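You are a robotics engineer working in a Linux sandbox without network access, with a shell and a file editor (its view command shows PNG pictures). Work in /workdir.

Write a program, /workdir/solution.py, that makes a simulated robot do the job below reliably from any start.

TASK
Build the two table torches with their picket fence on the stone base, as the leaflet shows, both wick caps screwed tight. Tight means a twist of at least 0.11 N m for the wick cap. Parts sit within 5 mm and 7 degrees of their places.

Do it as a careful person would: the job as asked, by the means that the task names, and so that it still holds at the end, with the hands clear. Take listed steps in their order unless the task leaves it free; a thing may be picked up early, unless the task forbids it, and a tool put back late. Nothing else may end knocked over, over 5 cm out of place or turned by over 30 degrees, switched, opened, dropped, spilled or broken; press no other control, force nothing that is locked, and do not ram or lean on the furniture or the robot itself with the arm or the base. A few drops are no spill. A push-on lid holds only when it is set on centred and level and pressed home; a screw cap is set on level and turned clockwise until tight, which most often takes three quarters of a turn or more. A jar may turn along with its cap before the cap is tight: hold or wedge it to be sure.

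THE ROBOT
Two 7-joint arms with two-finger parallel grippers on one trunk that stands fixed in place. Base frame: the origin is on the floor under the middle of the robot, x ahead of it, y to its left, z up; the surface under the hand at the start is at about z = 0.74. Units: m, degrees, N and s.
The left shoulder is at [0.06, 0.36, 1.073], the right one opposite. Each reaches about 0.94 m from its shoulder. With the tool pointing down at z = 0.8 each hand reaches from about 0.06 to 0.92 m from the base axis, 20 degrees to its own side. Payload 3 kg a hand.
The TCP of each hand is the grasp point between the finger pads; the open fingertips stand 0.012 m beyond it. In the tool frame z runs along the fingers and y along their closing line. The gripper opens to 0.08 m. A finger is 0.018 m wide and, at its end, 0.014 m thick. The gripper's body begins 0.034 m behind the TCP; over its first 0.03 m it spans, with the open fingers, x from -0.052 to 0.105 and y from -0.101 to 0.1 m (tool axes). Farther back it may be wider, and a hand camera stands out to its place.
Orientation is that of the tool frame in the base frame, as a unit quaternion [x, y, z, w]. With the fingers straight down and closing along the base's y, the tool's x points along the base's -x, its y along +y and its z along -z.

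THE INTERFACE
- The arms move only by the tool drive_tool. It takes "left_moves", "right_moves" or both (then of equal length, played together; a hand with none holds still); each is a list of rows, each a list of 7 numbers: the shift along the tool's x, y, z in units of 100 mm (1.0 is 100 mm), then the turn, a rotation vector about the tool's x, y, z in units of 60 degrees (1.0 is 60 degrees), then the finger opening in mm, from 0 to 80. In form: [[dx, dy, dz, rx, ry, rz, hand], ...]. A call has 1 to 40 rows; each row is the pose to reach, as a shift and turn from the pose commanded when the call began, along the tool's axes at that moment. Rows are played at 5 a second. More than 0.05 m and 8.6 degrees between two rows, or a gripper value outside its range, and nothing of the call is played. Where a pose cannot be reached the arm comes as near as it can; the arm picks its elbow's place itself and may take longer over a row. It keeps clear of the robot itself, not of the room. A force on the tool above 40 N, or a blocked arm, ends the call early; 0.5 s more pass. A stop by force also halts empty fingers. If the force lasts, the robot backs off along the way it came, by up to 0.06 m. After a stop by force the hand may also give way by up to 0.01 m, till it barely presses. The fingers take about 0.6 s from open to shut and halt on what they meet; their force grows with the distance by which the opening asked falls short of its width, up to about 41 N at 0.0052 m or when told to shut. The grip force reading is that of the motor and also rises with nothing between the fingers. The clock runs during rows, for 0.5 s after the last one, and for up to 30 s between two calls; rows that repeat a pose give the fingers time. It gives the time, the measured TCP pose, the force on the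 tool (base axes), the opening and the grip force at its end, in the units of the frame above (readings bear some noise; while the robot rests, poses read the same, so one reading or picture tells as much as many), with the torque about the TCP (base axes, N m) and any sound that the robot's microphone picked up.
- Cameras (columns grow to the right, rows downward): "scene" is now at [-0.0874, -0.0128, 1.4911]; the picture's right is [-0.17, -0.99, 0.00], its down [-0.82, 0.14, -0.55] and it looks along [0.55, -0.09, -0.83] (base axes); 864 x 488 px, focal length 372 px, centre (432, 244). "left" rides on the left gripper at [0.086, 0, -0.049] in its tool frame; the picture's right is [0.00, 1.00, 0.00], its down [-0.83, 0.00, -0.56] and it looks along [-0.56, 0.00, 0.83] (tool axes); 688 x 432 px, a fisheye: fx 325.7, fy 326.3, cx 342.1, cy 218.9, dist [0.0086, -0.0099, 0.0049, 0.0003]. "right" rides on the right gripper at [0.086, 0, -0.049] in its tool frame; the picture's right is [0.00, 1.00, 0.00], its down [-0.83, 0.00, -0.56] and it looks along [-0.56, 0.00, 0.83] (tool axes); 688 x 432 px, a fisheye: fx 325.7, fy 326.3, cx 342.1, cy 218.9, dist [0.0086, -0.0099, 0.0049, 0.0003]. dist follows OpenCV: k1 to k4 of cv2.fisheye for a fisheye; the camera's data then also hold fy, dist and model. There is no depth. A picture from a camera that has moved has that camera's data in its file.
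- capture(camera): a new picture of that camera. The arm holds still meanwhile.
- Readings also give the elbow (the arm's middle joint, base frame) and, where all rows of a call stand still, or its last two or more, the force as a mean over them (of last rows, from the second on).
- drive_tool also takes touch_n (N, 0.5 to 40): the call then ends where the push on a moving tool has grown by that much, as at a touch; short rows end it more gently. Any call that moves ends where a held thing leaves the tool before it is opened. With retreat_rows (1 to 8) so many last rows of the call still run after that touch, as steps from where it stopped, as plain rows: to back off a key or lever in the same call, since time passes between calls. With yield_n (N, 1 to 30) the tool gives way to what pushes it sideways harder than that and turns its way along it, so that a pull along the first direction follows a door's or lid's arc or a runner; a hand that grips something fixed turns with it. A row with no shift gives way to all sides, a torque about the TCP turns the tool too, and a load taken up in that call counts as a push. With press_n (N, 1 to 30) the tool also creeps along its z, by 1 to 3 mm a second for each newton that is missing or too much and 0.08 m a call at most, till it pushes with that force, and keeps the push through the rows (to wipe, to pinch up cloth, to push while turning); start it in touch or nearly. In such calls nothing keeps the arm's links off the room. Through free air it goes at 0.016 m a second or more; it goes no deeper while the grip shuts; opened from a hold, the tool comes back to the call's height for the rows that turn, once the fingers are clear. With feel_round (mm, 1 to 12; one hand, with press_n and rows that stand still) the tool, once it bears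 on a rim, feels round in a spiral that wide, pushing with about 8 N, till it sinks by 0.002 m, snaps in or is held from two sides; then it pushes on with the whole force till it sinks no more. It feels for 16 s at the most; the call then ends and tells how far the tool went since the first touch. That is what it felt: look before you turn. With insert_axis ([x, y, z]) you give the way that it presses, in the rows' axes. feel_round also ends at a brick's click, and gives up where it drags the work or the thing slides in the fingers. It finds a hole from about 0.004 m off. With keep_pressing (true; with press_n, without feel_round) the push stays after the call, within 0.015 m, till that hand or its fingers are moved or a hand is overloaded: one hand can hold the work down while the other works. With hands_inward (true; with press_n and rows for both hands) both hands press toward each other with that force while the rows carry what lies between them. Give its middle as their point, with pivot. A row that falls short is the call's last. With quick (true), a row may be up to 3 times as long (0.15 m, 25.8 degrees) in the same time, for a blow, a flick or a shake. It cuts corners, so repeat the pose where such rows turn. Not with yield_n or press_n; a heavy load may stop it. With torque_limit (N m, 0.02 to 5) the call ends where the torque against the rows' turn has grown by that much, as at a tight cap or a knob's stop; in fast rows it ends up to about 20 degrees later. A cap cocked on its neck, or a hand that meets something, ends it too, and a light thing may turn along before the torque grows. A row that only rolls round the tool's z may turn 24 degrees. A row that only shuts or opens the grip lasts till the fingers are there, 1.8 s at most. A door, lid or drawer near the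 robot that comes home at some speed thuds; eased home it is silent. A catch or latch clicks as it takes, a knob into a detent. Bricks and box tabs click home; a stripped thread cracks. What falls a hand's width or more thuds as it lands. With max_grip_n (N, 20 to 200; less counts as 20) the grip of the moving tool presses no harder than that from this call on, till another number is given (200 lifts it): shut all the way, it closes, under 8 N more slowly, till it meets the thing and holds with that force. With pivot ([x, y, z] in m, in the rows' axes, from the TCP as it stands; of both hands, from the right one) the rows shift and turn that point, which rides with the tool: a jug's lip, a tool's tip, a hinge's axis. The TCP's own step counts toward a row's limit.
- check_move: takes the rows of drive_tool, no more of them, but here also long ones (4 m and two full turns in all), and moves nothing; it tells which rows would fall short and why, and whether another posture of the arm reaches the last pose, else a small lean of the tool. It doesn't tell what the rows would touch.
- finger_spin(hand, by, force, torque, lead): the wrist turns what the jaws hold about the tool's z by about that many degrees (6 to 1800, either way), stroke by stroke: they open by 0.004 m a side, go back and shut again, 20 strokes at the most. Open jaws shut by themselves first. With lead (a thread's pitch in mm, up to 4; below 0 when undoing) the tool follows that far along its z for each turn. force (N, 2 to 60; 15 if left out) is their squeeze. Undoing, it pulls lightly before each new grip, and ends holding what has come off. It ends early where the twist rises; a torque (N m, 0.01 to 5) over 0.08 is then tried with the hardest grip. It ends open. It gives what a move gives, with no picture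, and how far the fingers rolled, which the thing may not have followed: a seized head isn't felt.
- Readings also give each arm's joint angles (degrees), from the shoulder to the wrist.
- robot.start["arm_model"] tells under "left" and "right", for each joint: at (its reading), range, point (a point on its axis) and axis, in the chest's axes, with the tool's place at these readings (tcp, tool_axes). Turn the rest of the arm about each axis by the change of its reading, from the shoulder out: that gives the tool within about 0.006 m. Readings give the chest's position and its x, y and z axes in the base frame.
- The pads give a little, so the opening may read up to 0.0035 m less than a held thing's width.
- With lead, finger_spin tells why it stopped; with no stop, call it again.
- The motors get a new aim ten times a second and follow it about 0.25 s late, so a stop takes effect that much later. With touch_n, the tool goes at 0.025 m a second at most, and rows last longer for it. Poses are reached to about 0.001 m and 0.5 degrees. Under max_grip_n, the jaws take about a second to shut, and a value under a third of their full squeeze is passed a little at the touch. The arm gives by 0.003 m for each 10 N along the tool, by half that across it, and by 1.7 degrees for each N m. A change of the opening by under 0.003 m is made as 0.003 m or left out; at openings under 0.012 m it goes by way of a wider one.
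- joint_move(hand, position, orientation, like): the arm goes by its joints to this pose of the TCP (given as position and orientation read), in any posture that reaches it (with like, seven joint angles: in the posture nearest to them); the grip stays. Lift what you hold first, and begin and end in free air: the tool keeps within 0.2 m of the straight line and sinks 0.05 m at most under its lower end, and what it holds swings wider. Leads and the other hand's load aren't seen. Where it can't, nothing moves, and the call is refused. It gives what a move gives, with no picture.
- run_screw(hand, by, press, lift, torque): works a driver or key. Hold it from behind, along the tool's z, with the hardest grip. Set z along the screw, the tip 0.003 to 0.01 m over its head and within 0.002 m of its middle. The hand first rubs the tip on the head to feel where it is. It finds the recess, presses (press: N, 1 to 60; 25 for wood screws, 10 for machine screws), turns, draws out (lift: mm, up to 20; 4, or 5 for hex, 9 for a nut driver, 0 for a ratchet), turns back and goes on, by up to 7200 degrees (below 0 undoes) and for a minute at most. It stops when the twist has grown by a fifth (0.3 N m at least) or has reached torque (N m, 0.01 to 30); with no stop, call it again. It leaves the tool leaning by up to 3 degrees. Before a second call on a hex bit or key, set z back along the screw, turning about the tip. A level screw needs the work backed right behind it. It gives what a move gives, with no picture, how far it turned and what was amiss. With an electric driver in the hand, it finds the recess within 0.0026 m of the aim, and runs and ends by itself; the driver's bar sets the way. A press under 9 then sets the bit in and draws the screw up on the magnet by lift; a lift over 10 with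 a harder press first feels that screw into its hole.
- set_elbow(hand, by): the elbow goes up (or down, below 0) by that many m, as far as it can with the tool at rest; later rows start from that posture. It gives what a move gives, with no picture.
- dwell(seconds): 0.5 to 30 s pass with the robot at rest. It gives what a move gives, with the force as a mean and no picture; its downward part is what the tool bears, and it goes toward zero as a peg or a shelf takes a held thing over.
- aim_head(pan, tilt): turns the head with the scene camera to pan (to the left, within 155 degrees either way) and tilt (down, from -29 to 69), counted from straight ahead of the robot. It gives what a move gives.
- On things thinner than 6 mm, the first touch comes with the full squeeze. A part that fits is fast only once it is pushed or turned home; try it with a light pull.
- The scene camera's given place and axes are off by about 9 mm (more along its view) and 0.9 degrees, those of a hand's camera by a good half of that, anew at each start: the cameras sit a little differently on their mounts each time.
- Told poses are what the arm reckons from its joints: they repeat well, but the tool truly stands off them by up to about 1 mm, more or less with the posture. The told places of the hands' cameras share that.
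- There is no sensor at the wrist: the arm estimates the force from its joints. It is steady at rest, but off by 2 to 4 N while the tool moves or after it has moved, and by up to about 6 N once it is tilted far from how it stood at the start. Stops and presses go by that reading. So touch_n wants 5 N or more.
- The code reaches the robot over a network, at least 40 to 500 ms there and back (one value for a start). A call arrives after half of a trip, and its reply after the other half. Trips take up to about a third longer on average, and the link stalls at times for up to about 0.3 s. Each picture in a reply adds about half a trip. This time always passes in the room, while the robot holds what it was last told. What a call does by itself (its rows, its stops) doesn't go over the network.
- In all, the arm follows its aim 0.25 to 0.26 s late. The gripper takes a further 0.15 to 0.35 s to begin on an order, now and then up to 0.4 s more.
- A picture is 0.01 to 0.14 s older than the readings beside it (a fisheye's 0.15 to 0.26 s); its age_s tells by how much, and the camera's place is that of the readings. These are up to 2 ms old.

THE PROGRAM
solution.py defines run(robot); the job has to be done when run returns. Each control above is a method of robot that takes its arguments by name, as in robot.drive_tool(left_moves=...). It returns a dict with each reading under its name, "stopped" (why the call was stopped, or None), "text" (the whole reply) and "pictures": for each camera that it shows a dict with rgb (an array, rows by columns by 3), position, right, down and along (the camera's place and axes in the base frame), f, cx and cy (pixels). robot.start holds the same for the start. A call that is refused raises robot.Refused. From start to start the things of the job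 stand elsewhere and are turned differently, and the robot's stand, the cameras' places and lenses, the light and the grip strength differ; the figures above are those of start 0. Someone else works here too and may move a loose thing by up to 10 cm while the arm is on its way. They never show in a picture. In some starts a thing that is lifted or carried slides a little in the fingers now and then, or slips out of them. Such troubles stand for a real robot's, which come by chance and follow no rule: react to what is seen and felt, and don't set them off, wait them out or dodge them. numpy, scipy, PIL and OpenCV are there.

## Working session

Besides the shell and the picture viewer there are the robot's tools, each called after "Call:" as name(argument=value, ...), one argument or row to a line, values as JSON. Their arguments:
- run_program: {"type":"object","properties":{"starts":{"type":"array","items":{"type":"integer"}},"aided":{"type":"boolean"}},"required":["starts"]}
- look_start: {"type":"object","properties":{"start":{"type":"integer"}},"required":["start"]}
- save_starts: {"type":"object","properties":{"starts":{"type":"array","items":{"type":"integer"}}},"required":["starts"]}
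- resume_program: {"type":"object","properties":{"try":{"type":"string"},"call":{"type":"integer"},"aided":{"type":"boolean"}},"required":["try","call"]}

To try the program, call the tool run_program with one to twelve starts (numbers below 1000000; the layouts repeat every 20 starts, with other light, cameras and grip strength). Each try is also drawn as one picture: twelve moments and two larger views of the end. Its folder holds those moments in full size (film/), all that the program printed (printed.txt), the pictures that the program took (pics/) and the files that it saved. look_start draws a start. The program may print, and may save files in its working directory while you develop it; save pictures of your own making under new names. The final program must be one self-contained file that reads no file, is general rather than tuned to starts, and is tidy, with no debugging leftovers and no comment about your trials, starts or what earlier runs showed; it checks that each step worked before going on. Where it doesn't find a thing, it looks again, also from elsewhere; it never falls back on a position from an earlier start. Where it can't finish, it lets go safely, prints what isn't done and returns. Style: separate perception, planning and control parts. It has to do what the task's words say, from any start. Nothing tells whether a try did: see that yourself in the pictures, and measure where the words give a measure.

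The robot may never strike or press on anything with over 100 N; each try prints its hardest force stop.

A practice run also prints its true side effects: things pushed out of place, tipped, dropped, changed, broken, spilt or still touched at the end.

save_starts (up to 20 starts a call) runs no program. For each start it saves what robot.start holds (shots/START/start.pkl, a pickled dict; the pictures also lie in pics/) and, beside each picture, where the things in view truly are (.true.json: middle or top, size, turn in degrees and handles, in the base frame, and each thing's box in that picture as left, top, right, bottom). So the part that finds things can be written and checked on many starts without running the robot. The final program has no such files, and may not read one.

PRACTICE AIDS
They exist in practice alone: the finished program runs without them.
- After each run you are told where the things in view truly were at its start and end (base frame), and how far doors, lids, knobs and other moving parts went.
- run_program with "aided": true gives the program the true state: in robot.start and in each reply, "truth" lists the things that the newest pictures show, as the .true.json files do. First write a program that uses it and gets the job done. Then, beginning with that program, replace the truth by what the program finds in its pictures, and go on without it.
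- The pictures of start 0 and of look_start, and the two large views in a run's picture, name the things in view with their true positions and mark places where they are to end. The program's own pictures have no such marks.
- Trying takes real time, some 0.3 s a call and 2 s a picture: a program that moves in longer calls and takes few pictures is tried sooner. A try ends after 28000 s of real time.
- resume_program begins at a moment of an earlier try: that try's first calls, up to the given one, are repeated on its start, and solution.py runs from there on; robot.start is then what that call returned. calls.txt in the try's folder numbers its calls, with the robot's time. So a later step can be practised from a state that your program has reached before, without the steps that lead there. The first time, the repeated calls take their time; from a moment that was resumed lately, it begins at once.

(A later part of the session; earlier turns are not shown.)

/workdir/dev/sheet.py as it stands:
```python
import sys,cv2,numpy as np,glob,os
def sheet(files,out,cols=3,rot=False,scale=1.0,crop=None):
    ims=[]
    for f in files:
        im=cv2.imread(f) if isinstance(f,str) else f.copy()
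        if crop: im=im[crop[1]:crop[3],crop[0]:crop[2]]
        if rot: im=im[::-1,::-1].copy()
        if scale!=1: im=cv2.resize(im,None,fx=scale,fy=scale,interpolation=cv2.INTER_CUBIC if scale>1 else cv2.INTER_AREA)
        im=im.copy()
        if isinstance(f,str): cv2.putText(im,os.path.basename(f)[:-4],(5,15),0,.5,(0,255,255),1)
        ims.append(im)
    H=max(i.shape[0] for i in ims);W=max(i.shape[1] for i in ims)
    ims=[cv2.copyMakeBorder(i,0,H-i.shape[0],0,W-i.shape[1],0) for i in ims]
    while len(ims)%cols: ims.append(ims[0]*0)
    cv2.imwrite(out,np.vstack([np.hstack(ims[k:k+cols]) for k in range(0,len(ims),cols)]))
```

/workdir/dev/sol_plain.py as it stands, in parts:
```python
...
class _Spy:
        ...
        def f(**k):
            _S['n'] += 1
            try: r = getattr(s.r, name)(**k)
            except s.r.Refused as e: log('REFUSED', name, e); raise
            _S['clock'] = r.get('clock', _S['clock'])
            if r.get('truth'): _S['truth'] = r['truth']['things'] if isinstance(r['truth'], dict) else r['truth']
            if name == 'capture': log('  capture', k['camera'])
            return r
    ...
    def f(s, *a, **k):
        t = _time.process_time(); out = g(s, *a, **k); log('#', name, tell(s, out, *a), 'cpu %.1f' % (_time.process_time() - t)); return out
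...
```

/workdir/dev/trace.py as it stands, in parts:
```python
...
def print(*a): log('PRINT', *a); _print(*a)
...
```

```bash
cd /workdir; for s in 900 902 908; do echo == $s; cat runs/034_start$s/printed.txt | head -20; grep -n -i "left the tool\|thud" runs/034_start$s/calls.txt | cut -c1-260 | head; done; sed -n 1,5p runs/034_start902/calls.txt | cut -c1-300; ls runs/034_start902
```

```text
== 900
Trying to fit the left cane: stopped in row 8 (left hand): the held thing left the tool; the commanded pose is now the measured one.
Trying to fit the left cane: stopped in row 5 (left hand): the held thing left the tool; the commanded pose is now the measured one.
Trying to fit the picket fence: stopped in row 9 (left hand): the held thing left the tool; the commanded pose is now the measured one.
Trying to fit the picket fence: no fence is to be seen.
Trying to fit the picket fence: no fence is to be seen.
Trying to fit the picket fence: no fence is to be seen.
Trying to fit the picket fence: no fence is to be seen.
Trying to fit the picket fence: no fence is to be seen.
Trying to fit the picket fence: no fence is to be seen.
Trying to fit the picket fence: no fence is to be seen.
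Not done: fit the picket fence, fit the left basket, fit the right basket, fit the left canister, fit the right canister, fit the left cap, tighten the left cap, fit the right cap, tighten the right cap.
== 902
Trying to fit the picket fence: stopped in row 10 (right hand): the held thing left the tool; the commanded pose is now the measured one.
Trying to fit the picket fence: stopped in row 10 (right hand): the held thing left the tool; the commanded pose is now the measured one.
Trying to fit the picket fence: no fence is to be seen.
Trying to fit the picket fence: no fence is to be seen.
Trying to fit the picket fence: no fence is to be seen.
Trying to fit the picket fence: no fence is to be seen.
Trying to fit the picket fence: no fence is to be seen.
Trying to fit the picket fence: no fence is to be seen.
Not done: fit the picket fence, fit the left basket, fit the right basket, fit the left canister, fit the right canister, fit the left cap, tighten the left cap, fit the right cap, tighten the right cap.
== 908
Trying to fit the picket fence: stopped in row 6 (right hand): the held thing left the tool; the commanded pose is now the measured one.
Trying to fit the picket fence: stopped in row 12 (right hand): the held thing left the tool; the commanded pose is now the measured one.
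Trying to fit the picket fence: no fence is to be seen.
Trying to fit the picket fence: no fence is to be seen.
Trying to fit the picket fence: no fence is to be seen.
Trying to fit the picket fence: no fence is to be seen.
Trying to fit the picket fence: no fence is to be seen.
Trying to fit the picket fence: no fence is to be seen.
Not done: fit the picket fence, fit the left basket, fit the right basket, fit the left canister, fit the right canister, fit the left cap, tighten the left cap, fit the right cap, tighten the right cap.
1 2.1 s drive_tool
2 3.9 s joint_move
3 5.8 s drive_tool
4 7.7 s joint_move
5 8.1 s capture
calls.txt
film
film.png
pics
printed.txt
solution.py
```

```bash
cd /workdir; cat dev/t_fin.py; cat dev/lib.py | head -80; ls dev | head -100; cat dev/x_hook.py dev/x_real.py
```

```text
# t_fin.py run [a:b:nbuilt] : replay of a survey from a run of the final build
from lib import *
np.set_printoptions(precision=1)
def hv(p,opening=.08):
    v=vload(p); return View(pic(p),v.tool,[(fingers_shape(opening),v.tool)])
def first(run):
    P=sorted(glob.glob('/workdir/runs/'+run+'/pics/*.png')); sc=[View(pic(p)) for p in P if 'scene' in p][:2]
    T={h:[hv(p) for p in P if p.endswith(h+'.png') and '/000_' not in p][:5] for h in SIDES}
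    w=World(); w.spot_stone(sc[:1]); w.measure(w.stone,sc[:1],SPOTTED_STONE); w.middle=w.stone.place[:2].copy(); V=sum(T.values(),[]); M={}
    for h in T: w.spot_stone(V); M[h]=w.calibrate(T[h])
    w.find_stone(V); return w,V,M,P,sc
def later(P,M,a,b):
    V=[]
    for p in P:
        if a<=int(os.path.basename(p)[:3])<=b and 'scene' not in p: v=hv(p); v.correct(M['left' if 'left' in p else 'right']); V.append(v)
    return V
def tell(w): print(['%s l%.0f %s'%(t.kind.name,lean_of(t.frame),(t.middle-w.stone.place)[:2]*100) for t in w.loose])
if __name__=='__main__':
    w,V,M,P,sc=first(sys.argv[1]); w.find_parts(V); tell(w)
import glob,json,os,sys,time,pickle
for _f in sorted(glob.glob('/workdir/src/*.py')): exec(compile(open(_f).read(),_f,'exec'))
np.set_printoptions(precision=4, suppress=True, linewidth=200)
from sheet import sheet
def pic(p):
    c=json.load(open(p[:-4]+'.json')); c['rgb']=cv2.imread(p)[:,:,::-1].copy(); return c
CAM=np.eye(4); CAM[:3,:3]=np.array([[0,1,0],[-.8276,0,-.5613],[-.5613,0,.8276]]).T; CAM[:3,3]=[.086,0,-.049]
def vload(p):
    v=View(pic(p)); v.name=p
    if 'scene' not in p: v.tool=v.told@np.linalg.inv(CAM)
    return v
def draw(view,items,scale=1,crop=None,hiders=()):
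    im=cv2.resize(view.rgb[:,:,::-1],None,fx=scale,fy=scale,interpolation=cv2.INTER_CUBIC); allp=[]
    for k,(shape,frame) in enumerate(items):
        px,_,_=edge_rows(shape,frame,view,hiders,frame); px=(px+.5)*scale-.5; allp.append(px)
        for x,y in px: cv2.circle(im,(int(x*16),int(y*16)),14 if scale>1 else 8,[(255,0,255),(255,255,0),(0,0,255)][k%3],-1,cv2.LINE_AA,4)
    if crop:
        P=np.concatenate(allp)
        if len(P)==0: P=np.zeros((1,2))
        c=((P.min(0)+P.max(0))/2).astype(int); im=cv2.getRectSubPix(im,crop,(float(c[0]),float(c[1])))
    return im[::-1,::-1].copy() if view.fisheye is not None else im
def things(run): 
    T={}
    for t in json.load(open(run+'/truth.json')): T.setdefault(t['name'].split()[-1],[]).append(t)
    return T
def hand_views(run,h): return [vload(p) for p in sorted(glob.glob(f'{run}/pics/*_{h}.png')) if '/000_' not in p]
def calibrated(run):
    T=things(run); c=np.array(T['stone'][0]['centre']); F=placed([c[0],c[1],TABLE]); out={}
    for h in ('left','right'):
        V=hand_views(run,h)
        f=fit_outline(STONE.shape,F,V,(.004,.004,.0005,.05,.05,1),mount_slack=(.004,.004,.005,.4,.4,.4))
        for v in V: v.correct(f.mount)
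        out[h]=V
    return T,out
def rectify(view,origin,ex,ey,xr,yr,res=0.0002,grid=0.01):
    X,Y=np.meshgrid(np.arange(xr[0],xr[1],res),np.arange(yr[1],yr[0],-res))
    im=cv2.remap(view.rgb[:,:,::-1].copy(),view.project(origin+X[...,None]*ex+Y[...,None]*ey).astype(np.float32),None,cv2.INTER_CUBIC)
    im=(255*(im/255.)**0.7).astype(np.uint8)
    for x in np.arange(np.ceil(xr[0]/grid)*grid,xr[1],grid):
        for y in np.arange(np.ceil(yr[0]/grid)*grid,yr[1],grid):
            p=(int(round((x-xr[0])/res)),int(round((yr[1]-y)/res))); cv2.drawMarker(im,p,(0,0,255) if abs(x)<1e-6 or abs(y)<1e-6 else (255,255,0),0,5,1)
    return im
RUNS=[r for r in sorted(glob.glob('/workdir/runs/013_*')) if os.path.exists(r+'/truth.json')]
KD={k.name:k for k in (STONE,*PARTS)}; SH={n:k.shape for n,k in KD.items()}
def true_frame(name,t):
    o=np.array(t['centre']); o[2]=t['foot_top_z'][0]; F=placed(o,t['yaw']+90 if name in('fence','stone','holder') else 0)
    return F@placed([.002,0,0]) if name=='fence' else F
base.py
c514.pkl
c619.pkl
dimfit.py
dims.py
exp.py
fa.txt
fake.py
fake_a.txt
fb.txt
final_030.py
final_031.py
fsum.py
geo.py
held.py
kin.py
lg.sh
lib.py
lr.sh
maps
near1.pkl
near2.pkl
none1.pkl
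none2.pkl
o1.txt
o2.txt
replay.py
room.py
sheet.py
show.py
sl.py
sol_plain.py
src_020b
src_022
src_023
src_025
src_026
src_028
src_029
src_030
src_031
sub.py
t_514.py
t_619.py
t_803.py
t_803b.py
t_after.py
t_all.py
t_ball.py
t_c.py
t_c2.py
t_cal.py
t_cap.py
t_cap2.py
t_cast.py
t_clear.py
t_cls.py
t_col.py
t_dbg.py
t_drift.py
t_edge.py
t_elb.py
t_f.py
t_fall.py
t_fin.py
t_find.py
t_fing.py
t_fing2.py
t_l17.py
t_l5.py
t_lay.py
t_leaf.py
t_lf.py
t_lf2.py
t_map.py
t_near.py
t_none.py
t_plan.py
t_pred.py
t_reach.py
t_rect.py
t_rem.py
t_room.py
t_search.py
t_see.py
t_shove.py
t_slips.py
t_sup.py
t_surv.py
t_tint.py
t_tone.py
t_ud.py
t_up.py
t_up2.py
t_v.py
t_x.py
tones.pkl
trace.py
v1.py
v2.py
# opens the fingers at a chosen row while a part is carried
_D = dict(rows=None)
_drive = Arm.drive; _init = Job.__init__
def _in(s, r): _init(s, r); _D['job'] = s
Job.__init__ = _in
def _dr(s, frames, **o):
    if _D['rows'] is None or not _D['job'].load or 'max_grip_n' in o: return _drive(s, frames, **o)
    if _D['rows'] >= len(frames): _D['rows'] -= len(frames); return _drive(s, frames, **o)
    k = _D['rows']; _D['rows'] = None
    if k > 30: _drive(s, frames[:k - 10], **o); frames = frames[k - 10:]; k = 10
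    frames = (list(frames) + [frames[-1]] * 3)[:k + 3]; frames[:1] = glide(s.frame, frames[0]); rows = [s.row(f) for f in frames]
    s.opening = s.width + .012
    for r in rows[-4:]: r[6] = min(80, 1000 * s.opening)
    s.call('drive_tool', **{s.hand + '_moves': rows}); log('DROP at', s.frame[:3, 3] * 1000)
    return 'the held thing left the tool'
Arm.drive = _dr
# the real job with drops at random rows
_P = dict(cane=.2, fence=.2, basket=.25, canister=.3, cap=1.0); _done = set(); _pick = Job.pick; _lg = Job.let_go
def _pk(s, plan):
    if 'rng' not in _D: _D['rng'] = np.random.default_rng(int(s.world.stone.place[0] * 1e8))
    th, rng = plan.grasp.thing, _D['rng']; _D['rows'] = None
    if s.seat and s.seat[0] is th.kind and plan.goal.lowest > .005 and s.seat not in _done:
        _done.add(s.seat)
        if rng.random() < _P[th.kind.name]:
            n = int((th.kind.entry + .04) / .015 + length(th.place - plan.goal.place) / .03) + 8
            _D['rows'] = int(rng.integers(3, n)); log('# will drop', th.kind.name, _D['rows'], n)
    return _pick(s, plan)
Job.pick = _pk
def _l(s): _D['rows'] = None; return _lg(s)
Job.let_go = _l
```

```bash
cd /workdir; cat dev/t_slips.py; cat > dev/t_f2.py <<'E'
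from lib import *
for run,n in (('034_start902',146),('034_start908',145)):
    P=sorted(glob.glob('/workdir/runs/'+run+'/pics/*.png'))
    print(run,[os.path.basename(p)[:-4] for p in P][:75])
E
cd dev; python3 t_f2.py; cat sheet.py
```

```text
import glob,re,os
for run in sorted(glob.glob('/workdir/runs/02[0267-9]*')+glob.glob('/workdir/runs/03*')):
    if not os.path.exists(run+'/log.txt'): continue
    L=open(run+'/log.txt').read().split('\n')
    for i,l in enumerate(L):
        if 'left the tool' in l and 'PRINT' not in l:
            prev=[x for x in L[:i] if ' drive' in x][-3:]; plan=[x for x in L[:i] if '# way_to_seat' in x or '# ready' in x]
            nxt=[x for x in L[i:] if '# find_parts' in x][:1]; P=lambda x:re.search(r'p=\[(.*?)\]',x)[1].split()
            kind=re.search(r'(cane|fence|basket|canister|cap) at (\[.*?\]) (l\d+)',plan[-1]) if plan else None
            print(run[-12:],kind and kind.groups(),'t',l.split()[1],'from',prev[-1].split()[1],[round(float(v)) for v in P(prev[-1])],'at',[round(float(v)) for v in P(l)],re.search(r'row \d+',l)[0],'->',kind and nxt and re.findall(r"'(%s [^']*)'"%kind[1],nxt[0]))
034_start902 ['000_left', '000_right', '000_scene', '006_scene', '008_left', '011_left', '013_left', '016_left', '018_left', '023_right', '026_right', '028_right', '031_right', '033_right', '039_left', '042_left', '050_left', '052_left', '060_left', '067_left', '069_left', '077_left', '079_left', '086_left', '091_right', '094_right', '104_left', '106_left', '108_left', '111_left', '113_left', '117_right', '120_right', '122_right', '124_right', '126_right', '132_right', '134_right', '143_left', '145_left', '148_left', '150_left', '152_left', '157_right', '159_right', '161_right', '163_right', '166_right', '171_left', '173_left', '175_left', '177_left',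 '182_right', '184_right', '186_right', '188_right', '193_left', '195_left', '197_left', '199_left', '201_left', '205_right', '208_right', '210_right', '212_right', '214_right', '219_left', '221_left', '223_left', '225_left', '229_right', '231_right', '234_right', '236_right', '241_left']
034_start908 ['000_left', '000_right', '000_scene', '006_scene', '008_left', '010_left', '013_left', '015_left', '018_left', '023_right', '025_right', '028_right', '030_right', '033_right', '038_left', '040_left', '049_left', '051_left', '059_left', '065_left', '068_left', '076_left', '078_left', '085_left', '091_right', '093_right', '104_left', '106_left', '109_left', '111_left', '113_left', '117_right', '119_right', '121_right', '123_right', '126_right', '131_right', '133_right', '142_left', '144_left', '147_left', '149_left', '151_left', '154_right', '157_right', '159_right', '161_right', '163_right', '168_left', '170_left', '172_left', '174_left', '179_right', '181_right', '183_right', '185_right', '190_left', '192_left', '194_left', '196_left', '198_left', '201_right', '204_right', '206_right', '208_right', '210_right', '215_left', '217_left', '219_left', '221_left', '225_right', '227_right', '230_right', '232_right', '237_left']
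import sys,cv2,numpy as np,glob,os
def sheet(files,out,cols=3,rot=False,scale=1.0,crop=None):
    ims=[]
    for f in files:
        im=cv2.imread(f) if isinstance(f,str) else f.copy()
        if crop: im=im[crop[1]:crop[3],crop[0]:crop[2]]
        if rot: im=im[::-1,::-1].copy()
        if scale!=1: im=cv2.resize(im,None,fx=scale,fy=scale,interpolation=cv2.INTER_CUBIC if scale>1 else cv2.INTER_AREA)
        im=im.copy()
        if isinstance(f,str): cv2.putText(im,os.path.basename(f)[:-4],(5,15),0,.5,(0,255,255),1)
        ims.append(im)
    H=max(i.shape[0] for i in ims);W=max(i.shape[1] for i in ims)
    ims=[cv2.copyMakeBorder(i,0,H-i.shape[0],0,W-i.shape[1],0) for i in ims]
    while len(ims)%cols: ims.append(ims[0]*0)
    cv2.imwrite(out,np.vstack([np.hstack(ims[k:k+cols]) for k in range(0,len(ims),cols)]))
```

```bash
cd /workdir/dev; python3 t_slips.py | cut -c1-250; python3 - <<'E'
from sheet import sheet
a='/workdir/runs/034_start902/pics/%s.png'; b='/workdir/runs/034_start908/pics/%s.png'
sheet([a%'094_right',a%'134_right',a%'150_left',a%'161_right',b%'093_right',b%'133_right',b%'149_left',b%'159_right'],'/workdir/view/f.png',cols=2,rot=True)
E
```

```text
020_start100 None t 256] from 254] [540, 222, 1055] at [503, 92, 1055] row 5 -> None
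020_start100 None t 327] from 324] [550, -300, 1055] at [549, -300, 834] row 14 -> None
020_start109 None t 171] from 168] [492, 289, 1054] at [501, -39, 1056] row 12 -> None
020_start109 None t 296] from 290] [658, 151, 758] at [658, 151, 981] row 33 -> None
022_start203 ('basket', '[-10.  20.]', 'l0') t 214] from 212] [396, 182, 810] at [396, 181, 898] row 7 -> ['basket -11,32', 'basket -11,20']
022_start204 ('canister', '[ 15. -37.]', 'l0') t 357] from 356] [746, -337, 793] at [746, -338, 872] row 6 -> ['canister lean 90 hd 67 z 0 11,-42']
022_start204 ('canister', '[ 11. -42.]', 'l90') t 462] from 459] [718, -328, 856] at [717, -329, 800] row 12 -> ['canister lean 90 hd 64 z 0 12,-37']
022_start204 ('cap', '[-11. -34.]', 'l0') t 708] from 706] [486, -314, 1016] at [554, -72, 1017] row 9 -> ['cap -13,-28', 'cap lean 123 hd 43 z 0 -12,-6']
022_start204 ('cap', '[ -3. -25.]', 'l123') t 1468] from 1464] [549, -244, 869] at [550, -244, 799] row 15 -> ['cap lean 83 hd -136 z -7 -13,-27']
022_start215 ('canister', '[ -9. -40.]', 'l0') t 317] from 314] [458, -423, 794] at [460, -423, 994] row 15 -> ['canister lean 90 hd 97 z 0 -10,-19']
026_start500 ('canister', '[ -7. -27.]', 'l0') t 340] from 338] [377, -290, 794] at [376, -291, 867] row 6 -> ['canister lean 90 hd 135 z 0 -3,-32']
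026_start506 ('basket', '[-5. 39.]', 'l0') t 224] from 221] [552, 418, 811] at [552, 419, 936] row 9 -> ['basket -5,39']
026_start506 ('cap', '[ -9. -34.]', 'l0') t 403] from 401] [513, -308, 758] at [513, -307, 857] row 7 -> ['cap -9,-34', 'cap 3,-27']
026_start510 ('canister', '[ -8. -44.]', 'l0') t 400] from 398] [416, -407, 794] at [415, -407, 899] row 8 -> ['canister lean 90 hd 177 z 0 2,-45']
026_start514 ('basket', '[ 0. 37.]', 'l0') t 259] from 256] [604, 394, 811] at [604, 394, 918] row 8 -> ['basket lean 61 hd 105 z 0 2,31']
026_start517 ('canister', '[  7. -31.]', 'l0') t 377] from 373] [572, -278, 794] at [572, -277, 1034] row 17 -> ['canister -6,-39', 'canister lean 94 hd 152 z 0 10,-33']
026_start517 ('canister', '[ 10. -33.]', 'l94') t 465] from 463] [604, -295, 952] at [417, -224, 952] row 7 -> ['canister -6,-39', 'canister lean 90 hd -121 z 0 -5,-28']
026_start519 ('fence', '[-15.   5.]', 'l0') t 161] from 159] [428, 82, 975] at [531, 46, 975] row 5 -> ['fence -8,3']
026_start519 ('basket', '[-9. 26.]', 'l0') t 272] from 271] [505, 294, 810] at [504, 293, 870] row 5 -> ['basket 1,40', 'basket -10,27']
028_start612 ('cane', '[-1. 25.]', 'l0') t 115] from 114] [496, 275, 869] at [496, 276, 924] row 4 -> ['cane -1,24']
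028_start618 ('canister', '[-15. -24.]', 'l0') t 348] from 346] [597, -256, 795] at [597, -256, 917] row 9 -> ['canister -2,-25']
028_start619 ('cane', '[ 2. 26.]', 'l0') t 137] from 134] [625, 286, 1030] at [603, -27, 1029] row 11 -> ['cane lean 0 hd 0 z 36 0,-1']
028_start619 ('basket', '[-10.  26.]', 'l0') t 310] from 307] [507, 293, 810] at [507, 294, 976] row 13 -> ['basket 1,40', 'basket lean 60 hd 165 z 0 -5,27']
028_start619 ('basket', '[-5. 27.]', 'l60') t 399] from 398] [566, 290, 787] at [566, 290, 866] row 6 -> ['basket 1,40']
028_start619 ('canister', '[ 11. -29.]', 'l0') t 775] from 774] [710, -264, 794] at [709, -264, 856] row 5 -> ['canister 10,-29', 'canister -8,-19']
028_start619 ('cap', '[ -3. -43.]', 'l0') t 1205] from 1202] [568, -399, 1055] at [598, -77, 1055] row 13 -> ['cap lean 123 hd 43 z 0 15,-10']
029_start700 ('cane', '[-5. 31.]', 'l0') t 132] from 130] [401, 288, 868] at [401, 288, 951] row 6 -> ['cane -5,31']
029_start706 ('basket', '[-13.  20.]', 'l0') t 196] from 193] [469, 227, 811] at [469, 228, 976] row 13 -> ['basket -5,39']
029_start718 ('basket', '[-13.  22.]', 'l0') t 200] from 198] [625, 199, 811] at [625, 199, 951] row 10 -> ['basket -12,32', 'basket lean 76 hd -136 z 1 -9,29']
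029_start718 ('cap', '[-11. -16.]', 'l0') t 672] from 669] [643, -181, 802] at [741, -267, 900] row 10 -> ['cap lean 123 hd -71 z 0 4,-25']
```

View /workdir/view/f.png

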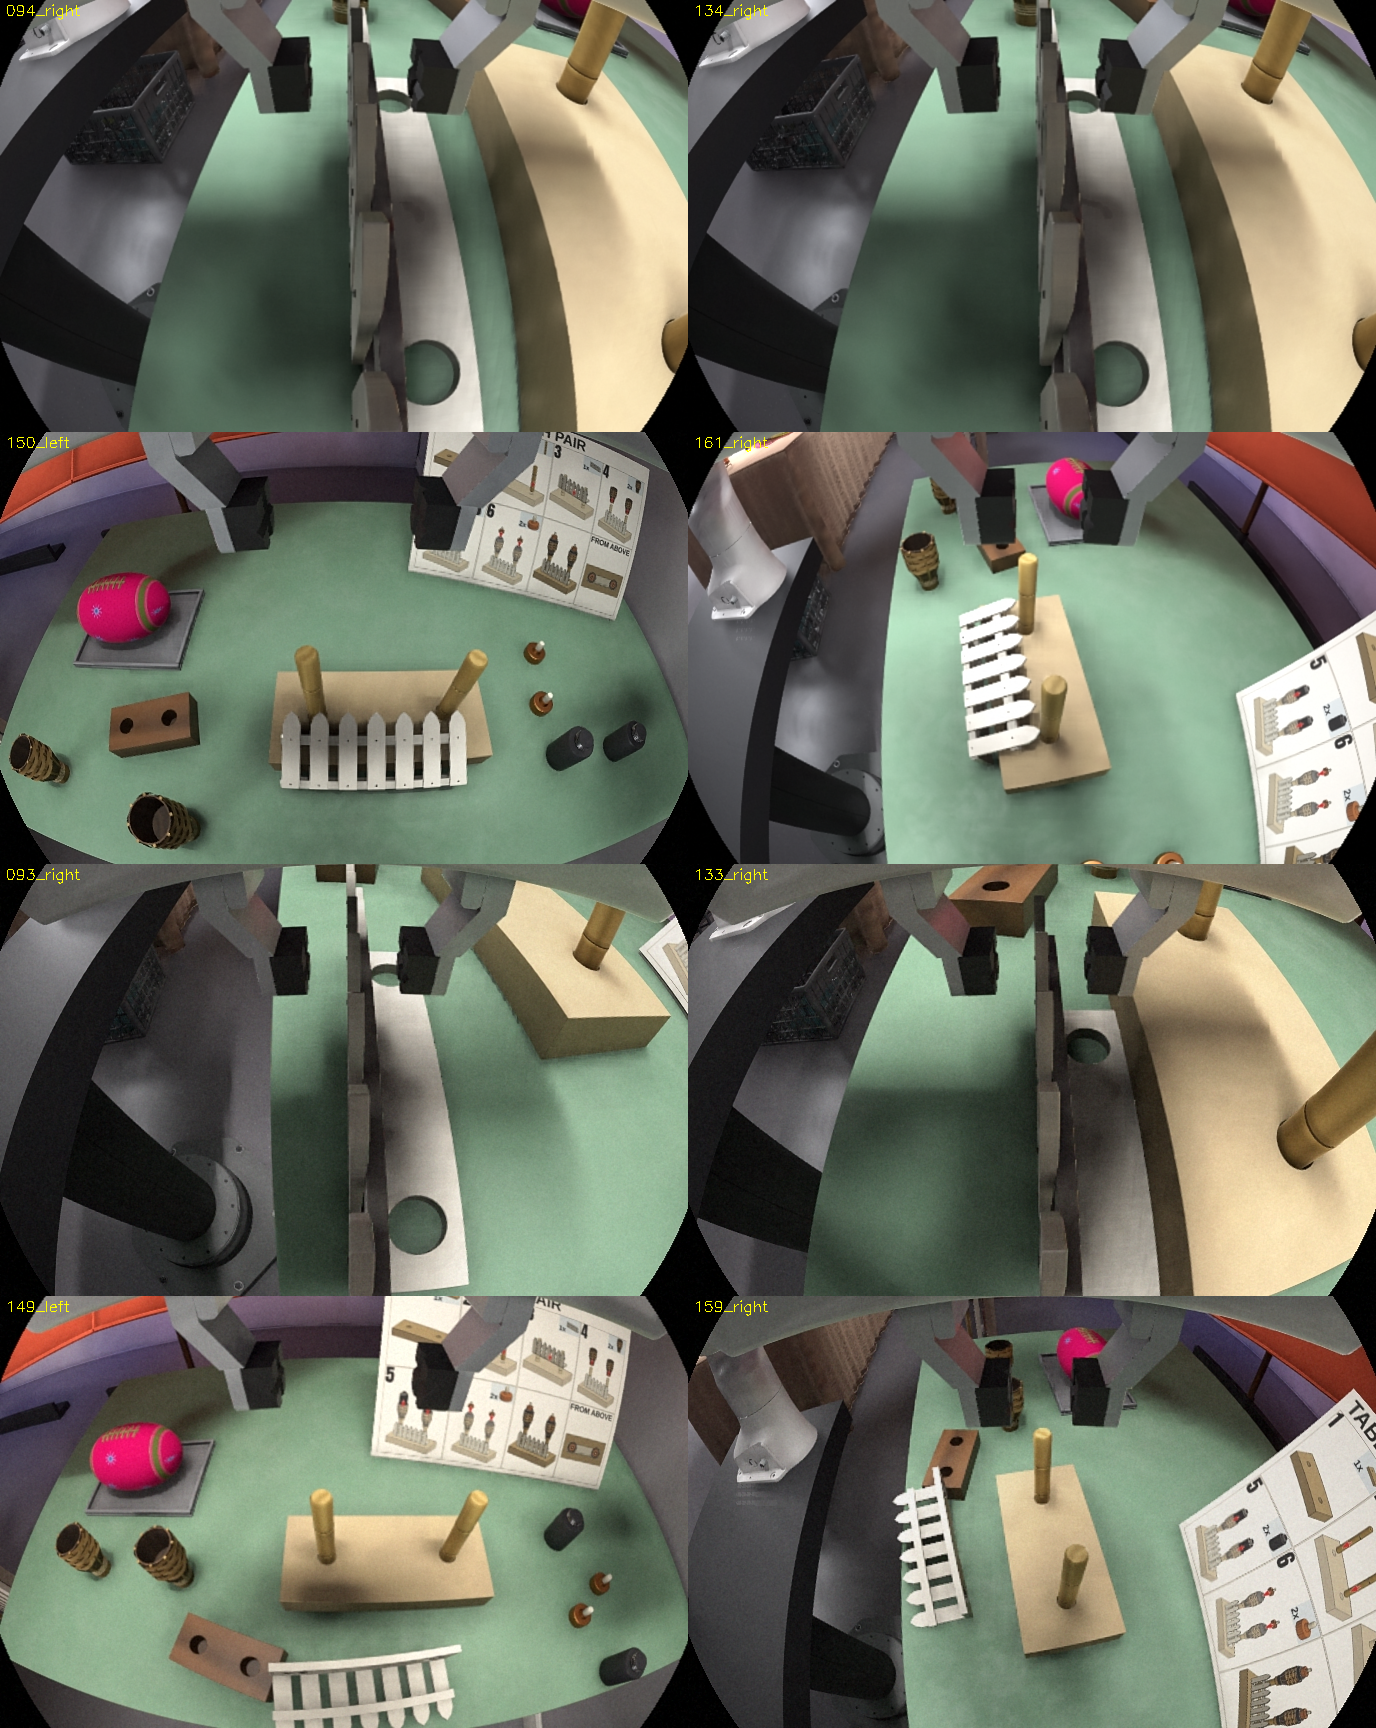

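```bash
cd /workdir/dev; cat t_clear.py; cat fake.py | head -120; ls maps | head -30
```

```text
# t_clear.py run... : clearings for the basket nearest to the edge
import sys; runs=sys.argv[1:]; sys.argv[1:]=['0']
from t_reach import *
for a in runs:
    i=int(a.split('start')[1])%20; w,pl=synth(i); c=w.stone.place
    w.room=np.load(sorted(glob.glob('/workdir/runs/'+a+'/room*.npy'),key=lambda p:int(p.split('room')[1][:-4]))[0]).astype(float)
    for k in (CANE,FENCE):
        for y in PARTS[k].values(): w.built[k,y]=Thing(k,w.seat(k,y))
    w.loose=[t for t in w.loose if t.kind not in (CANE,FENCE)]
    th=min((t for t in w.loose if t.kind is BASKET),key=lambda t:t.place[0]); O=w.others(th)
    print(a,(th.place-c)*100, [ (t.kind.name,((t.place-c)*100)[:2]) for t in w.loose])
    g,e=w.leeway(th.middle[None,:2],O); print(' own gap %.3f inland %.3f'%(g[0],e[0]))
    S=pl.clearings(th,O); g,e=w.leeway(S,O) if len(S) else ([],[])
    for s,gg,ee in zip(S[:12],g,e): print('   ',(s-c[:2])*100,'%.3f %.3f'%(gg,ee))
    R=w.room[(w.room[:,2]<.86)&(length(w.room[:,:2]-th.place[:2])<.25)]
    img=np.full((600,600,3),255,np.uint8); P=lambda p:(int(300-(p[1]-th.place[1])*1200),int(400-(p[0]-th.place[0])*1200))
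    for b in R[np.argsort(R[:,2])]: cv2.circle(img,P(b),3,(0,0,int(255*min(1,(b[2]-.74)/.1))),-1)
    for t in O+[th]:
        for b in t.balls(): cv2.circle(img,P(b),2,(255,0,0) if t is not th else (0,160,0),-1)
    for b in w.edge: cv2.circle(img,P(b),1,(0,0,0),-1)
    for b in S: cv2.circle(img,P(b),4,(0,200,200),-1)
    cv2.imwrite('/workdir/view/c_%s.png'%a[-3:],img)
# fake.py pdrop layouts... : the whole job on a kinematic stand-in with perfect sight (smoke test)
import sys; P=float(sys.argv[1]); sys.argv[1]=str(int(P*100))
from t_reach import *
import lib; lib.ATTEMPTS=6
class Fake:
    class Refused(Exception): pass
    def __init__(s,i,path=None):
        s.start=start(i); s.w,_=synth(i); r=real_room(i) if path is None else np.load(path).astype(float); s.room=s.w.room if r is None else r; s.things=[s.w.stone]+s.w.loose
        s.K={h:Kinematics(s.start,h) for h in SIDES}; s.q={h:np.array(s.start[h+'_joint angles'],float) for h in SIDES}; s.width=dict(left=.08,right=.08); s.held={}; s.n=0; s.spins=0; s.fuse=None; s.worst=1
    def tool(s,h): return s.K[h].forward(s.q[h])[0]
    def read(s,stopped=None,text=''):
        s.n+=1; r=dict(stopped=stopped,text=text)
        for h in SIDES: F=s.tool(h); r.update({h+'_position':F[:3,3],h+'_orientation':Rotation.from_matrix(F[:3,:3]).as_quat().tolist(),h+'_joint angles':s.q[h].tolist(),h+'_width':s.width[h]})
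        return r
    def capture(s,camera): return dict(pictures={camera:s.start['pictures'][camera]})
    def aim_head(s,**k): pass
    def set_elbow(s,**k): print('   set_elbow'); return s.read()
    def joint_move(s,hand,position,orientation,like):
        if 'withdraw' in [f.name for f in __import__('traceback').extract_stack()[-4:-3]]: print('   swing home')
        s.q[hand]=np.array(like); return s.read()
    def finger_spin(s,hand,**k): s.spins+=1; s.width[hand]=.04; return s.read(text='twist at the wrist rose'*(s.spins%3==0))
    def settle(s,th):
        if th.lowest>.002 and not any(length(th.place-s.w.seat(th.kind,y)[:3,3])<.006 for y in PARTS[th.kind].values()) and not (th.kind is CANE and th.lowest<.008):
            if not 60<lean_of(th.frame)<170: th.frame=th.upright().frame
        elif th.kind is CANE and lean_of(th.frame)>170: th.frame=th.upright().frame
    def drop(s,h):
        th,_=s.held.pop(h); k=th.kind; lean=0 if not k.lies or rng.random()<.4 else rng.choice(k.lies); c=s.w.stone.place; O=[o for o in s.things if o is not th]
        for n in range(999):
            t=Thing(k,tipped(lean)).set_on(th.middle[:2]+rng.normal(size=2)*(.03+n*.0005),rng.uniform(-180,180) if k.round else yaw_of(th.frame)); t.frame[2,3]+=STONE_TOP*s.w.on_stone(t); B=t.balls()
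            if (not s.w.on_stone(t) or np.abs((t.middle-c)[:2]/[.05,.115]).max()<1) and min(o.shape.distance(apply(np.linalg.inv(o.frame),B[:,:3]+[0,0,.001])).min() for o in O)>0 and cdist(B[:,:2],s.room[s.room[:,2]<.8,:2]).min()>.003 and t.middle[0]>c[0]-.18: break
        th.frame=t.frame; print('   DROP',k.name,'l%d'%lean,(th.middle-c)*100)
    def drive_tool(s,left_moves=None,right_moves=None,touch_n=None,max_grip_n=None):
        h='left' if left_moves else 'right'; rows=np.array(left_moves or right_moves); F0=last=s.tool(h); assert len(rows)<=40 and (rows[:,6]>=0).all() and (rows[:,6]<=80).all()
        for r in rows:
            F=F0@nudge(np.r_[r[:3]/10,r[3:6]*np.pi/3]); d=np.linalg.inv(last)@F; last=F
            assert length(d[:3,3])<.05 and Rotation.from_matrix(d[:3,:3]).magnitude()<np.radians(8.6)
            q=s.K[h].follow(s.q[h],[F])
            if q is None: print('   IK FAIL',h,(F[:3,3]-s.w.stone.place)*100,s.q[h]); continue
            s.q[h]=q[0]; T=s.tool(h); o=r[6]/1000
            if s.job.planner and s.job.world.room is not None:
                ob=Obstacles(np.concatenate([np.c_[s.room[:,:3],s.room[:,3]]]+[t.balls() for t in s.things if t is not s.held.get(h,[0])[0] and length(t.middle-T[:3,3])<.35]),s.w.sides)
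                g=min(ob.from_hand(T,hand_boxes()),ob.from_arm(s.K[h].body(q[0])[1]))
                if g<=0.0005 and s.worst>0.0005: print('   HIT',h,'%.0f'%(g*1000),(T[:3,3]-s.w.stone.place)*100,'pitch %.0f'%Stance.of(T,0).pitch,[f.name for f in __import__('traceback').extract_stack()[-7:-2]])
                s.worst=g
            if abs(o-SHUT)<1e-6 and h not in s.held:
                mv=(F@np.linalg.inv(d))[:3,3]; mv=(F[:3,3]-mv)*[1,1,0]
                for t in s.things[1:]:
                    n=0
                    while length(mv)>1e-4 and n<8 and Obstacles(t.balls(),s.w.sides).from_hand(T,hand_boxes(SHUT)[4:8])<=0: t.frame=placed(mv/length(mv)*.001)@t.frame; n+=1
            if h in s.held:
                th,g=s.held[h]; th.frame=T@g
                if o>s.width[h]: del s.held[h]; s.settle(th)
            if h not in s.held:
                near=[t for t in s.things[1:] if length(t.grips()-T[:3,3]).min()<.012 and o<t.kind.width]
                s.width[h]=near[0].kind.width if near else o
                if near and s.job.screwing and near[0].kind is CAP and T[2,3]>GAUGE_Z-.003: s.width[h]=o
                elif near and not s.job.screwing: s.held[h]=near[0],near[0].gripped(T); s.fuse=rng.integers(8,35) if rng.random()<P else None
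            elif s.fuse is not None:
                s.fuse-=1
                if s.fuse<0: s.fuse=None; s.drop(h); s.width[h]=o; return s.read('the held thing left the tool')
        return s.read()
def rate(w,th,views,slacks):
    t=min((t for t in R.things if t.kind is th.kind),key=lambda t:length(t.middle-th.middle))
    if length(t.middle-th.middle)>.02 or t in [h[0] for h in R.held.values()]: return 0
    w.shift(th,t.frame.copy()); return .9
def spot(w,v): w.stone=w.stone or Thing(STONE,R.w.stone.frame.copy()); return True
def parts(w,v): w.loose=[Thing(t.kind,t.frame.copy()) for t in R.things[1:] if all(b.kind is not t.kind or length(b.middle-t.middle)>.02 for b in w.built.values())]
def room(w,*a): w.room,w.table,w.sides,w.edge=R.room,R.w.table,R.w.sides,R.w.edge
def held(l,v): l.grip=R.held[l.arm.hand][1]; return True
World.rate,World.spot_stone,World.find_parts,World.map_room,World.calibrate,Load.measure=rate,spot,parts,room,lambda *a:np.zeros(6),held
_t=Job.tighten
def tighten(j,y):
    j.screwing=True
    try: _t(j,y)
    finally: j.screwing=False
Job.tighten=tighten; Job.screwing=False

_p=Job.pick; TELE=float(os.environ.get('TELE',0))
def pick(j,plan):
    th=min((t for t in R.things if t.kind is plan.grasp.thing.kind),key=lambda t:length(t.middle-plan.grasp.thing.middle)); c=R.w.stone.place
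    if plan.goal.lowest<.005: print('   ready',th.kind.name,(th.middle-c)[:2]*100,'l%.0f ->'%lean_of(th.frame),(plan.goal.middle-c)[:2]*100,'l%.0f cost %.1f'%(lean_of(plan.goal.frame),plan.cost))
    elif plan.cost>5: print('   dear',th.kind.name,(th.middle-c)[:2]*100,'cost %.1f'%plan.cost)
    if th.kind is not CANE and th.lowest<.002 and rng.random()<TELE:
        for n in range(200):
            a=rng.uniform(0,7); t=Thing(th.kind,placed([*(rng.uniform(.05,.1)*np.array([np.cos(a),np.sin(a)])),0])@th.frame); B=t.balls()
            if R.w.apart(B,[o for o in R.things if o is not th]).min()>.02 and cdist(B[:,:2],R.room[R.room[:,2]<.8,:2]).min()>.02 and B[:,0].min()>c[0]-.19 and abs(t.middle[1]-c[1])<.48: th.frame=t.frame; print('   TELE',th.kind.name,(th.middle-c)[:2]*100); break
    return _p(j,plan)
Job.pick=pick
if os.environ.get('WAY'):
    _cc=Planner.careful_carry
    def cc(p,plan,*a):
        t0=time.process_time(); W=_cc(p,plan,*a); print('   way',plan.grasp.thing.kind.name,' '.join('%.0f,%.0f,%.0f'%tuple((q.place-p.world.stone.place)*100) for q in W),'%.1fs'%(time.process_time()-t0)); return W
    Planner.careful_carry=cc
_sh=Job.shove
def shove(j,th):
    t=min((t for t in R.things if t.kind is th.kind),key=lambda t:length(t.middle-th.middle)); a=t.middle.copy(); t0=time.time(); r=_sh(j,th); print('   SHOVE',th.kind.name,r,(a-R.w.stone.place)[:2]*100,(t.middle-a)[:2]*100,'%.0fs'%(time.time()-t0)); R.block.discard(t) if r else 0; return r
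Job.shove=shove; BLOCK=float(os.environ.get('BLOCK',0)); _g=Planner.grasps
def grasps(p,th,*a): return [] if any(length(t.middle-th.middle)<.002 for t in R.block) else _g(p,th,*a)
Planner.grasps=grasps; _dr=Fake.drop
def drop(s,h):
    th=s.held[h][0]; _dr(s,h)
    if rng.random()<BLOCK and not s.w.on_stone(th): s.block.add(th)
Fake.drop=drop
for a in sys.argv[2:]:
    path=None; rng=np.random.default_rng(__import__('zlib').crc32((a+os.environ.get('SEED','')).encode()))
    if 'start' in a: i=int(a.split('start')[1])%20; path=sorted(glob.glob('/workdir/runs/'+a+'/room*.npy'),key=lambda p:int(p.split('room')[1][:-4]))[0]
    else: i=int(a)
    R=Fake(i,path); R.block=set(); R.job=Job(R); t0=time.time(); print('layout',a); left=R.job.work(); print('  ->',left[:1] or 'DONE',R.n,'calls %.0fs'%(time.time()-t0),flush=True)
0.npy
1.npy
10.npy
11.npy
12.npy
13.npy
14.npy
15.npy
16.npy
17.npy
18.npy
19.npy
2.npy
3.npy
4.npy
5.npy
6.npy
7.npy
8.npy
9.npy
```

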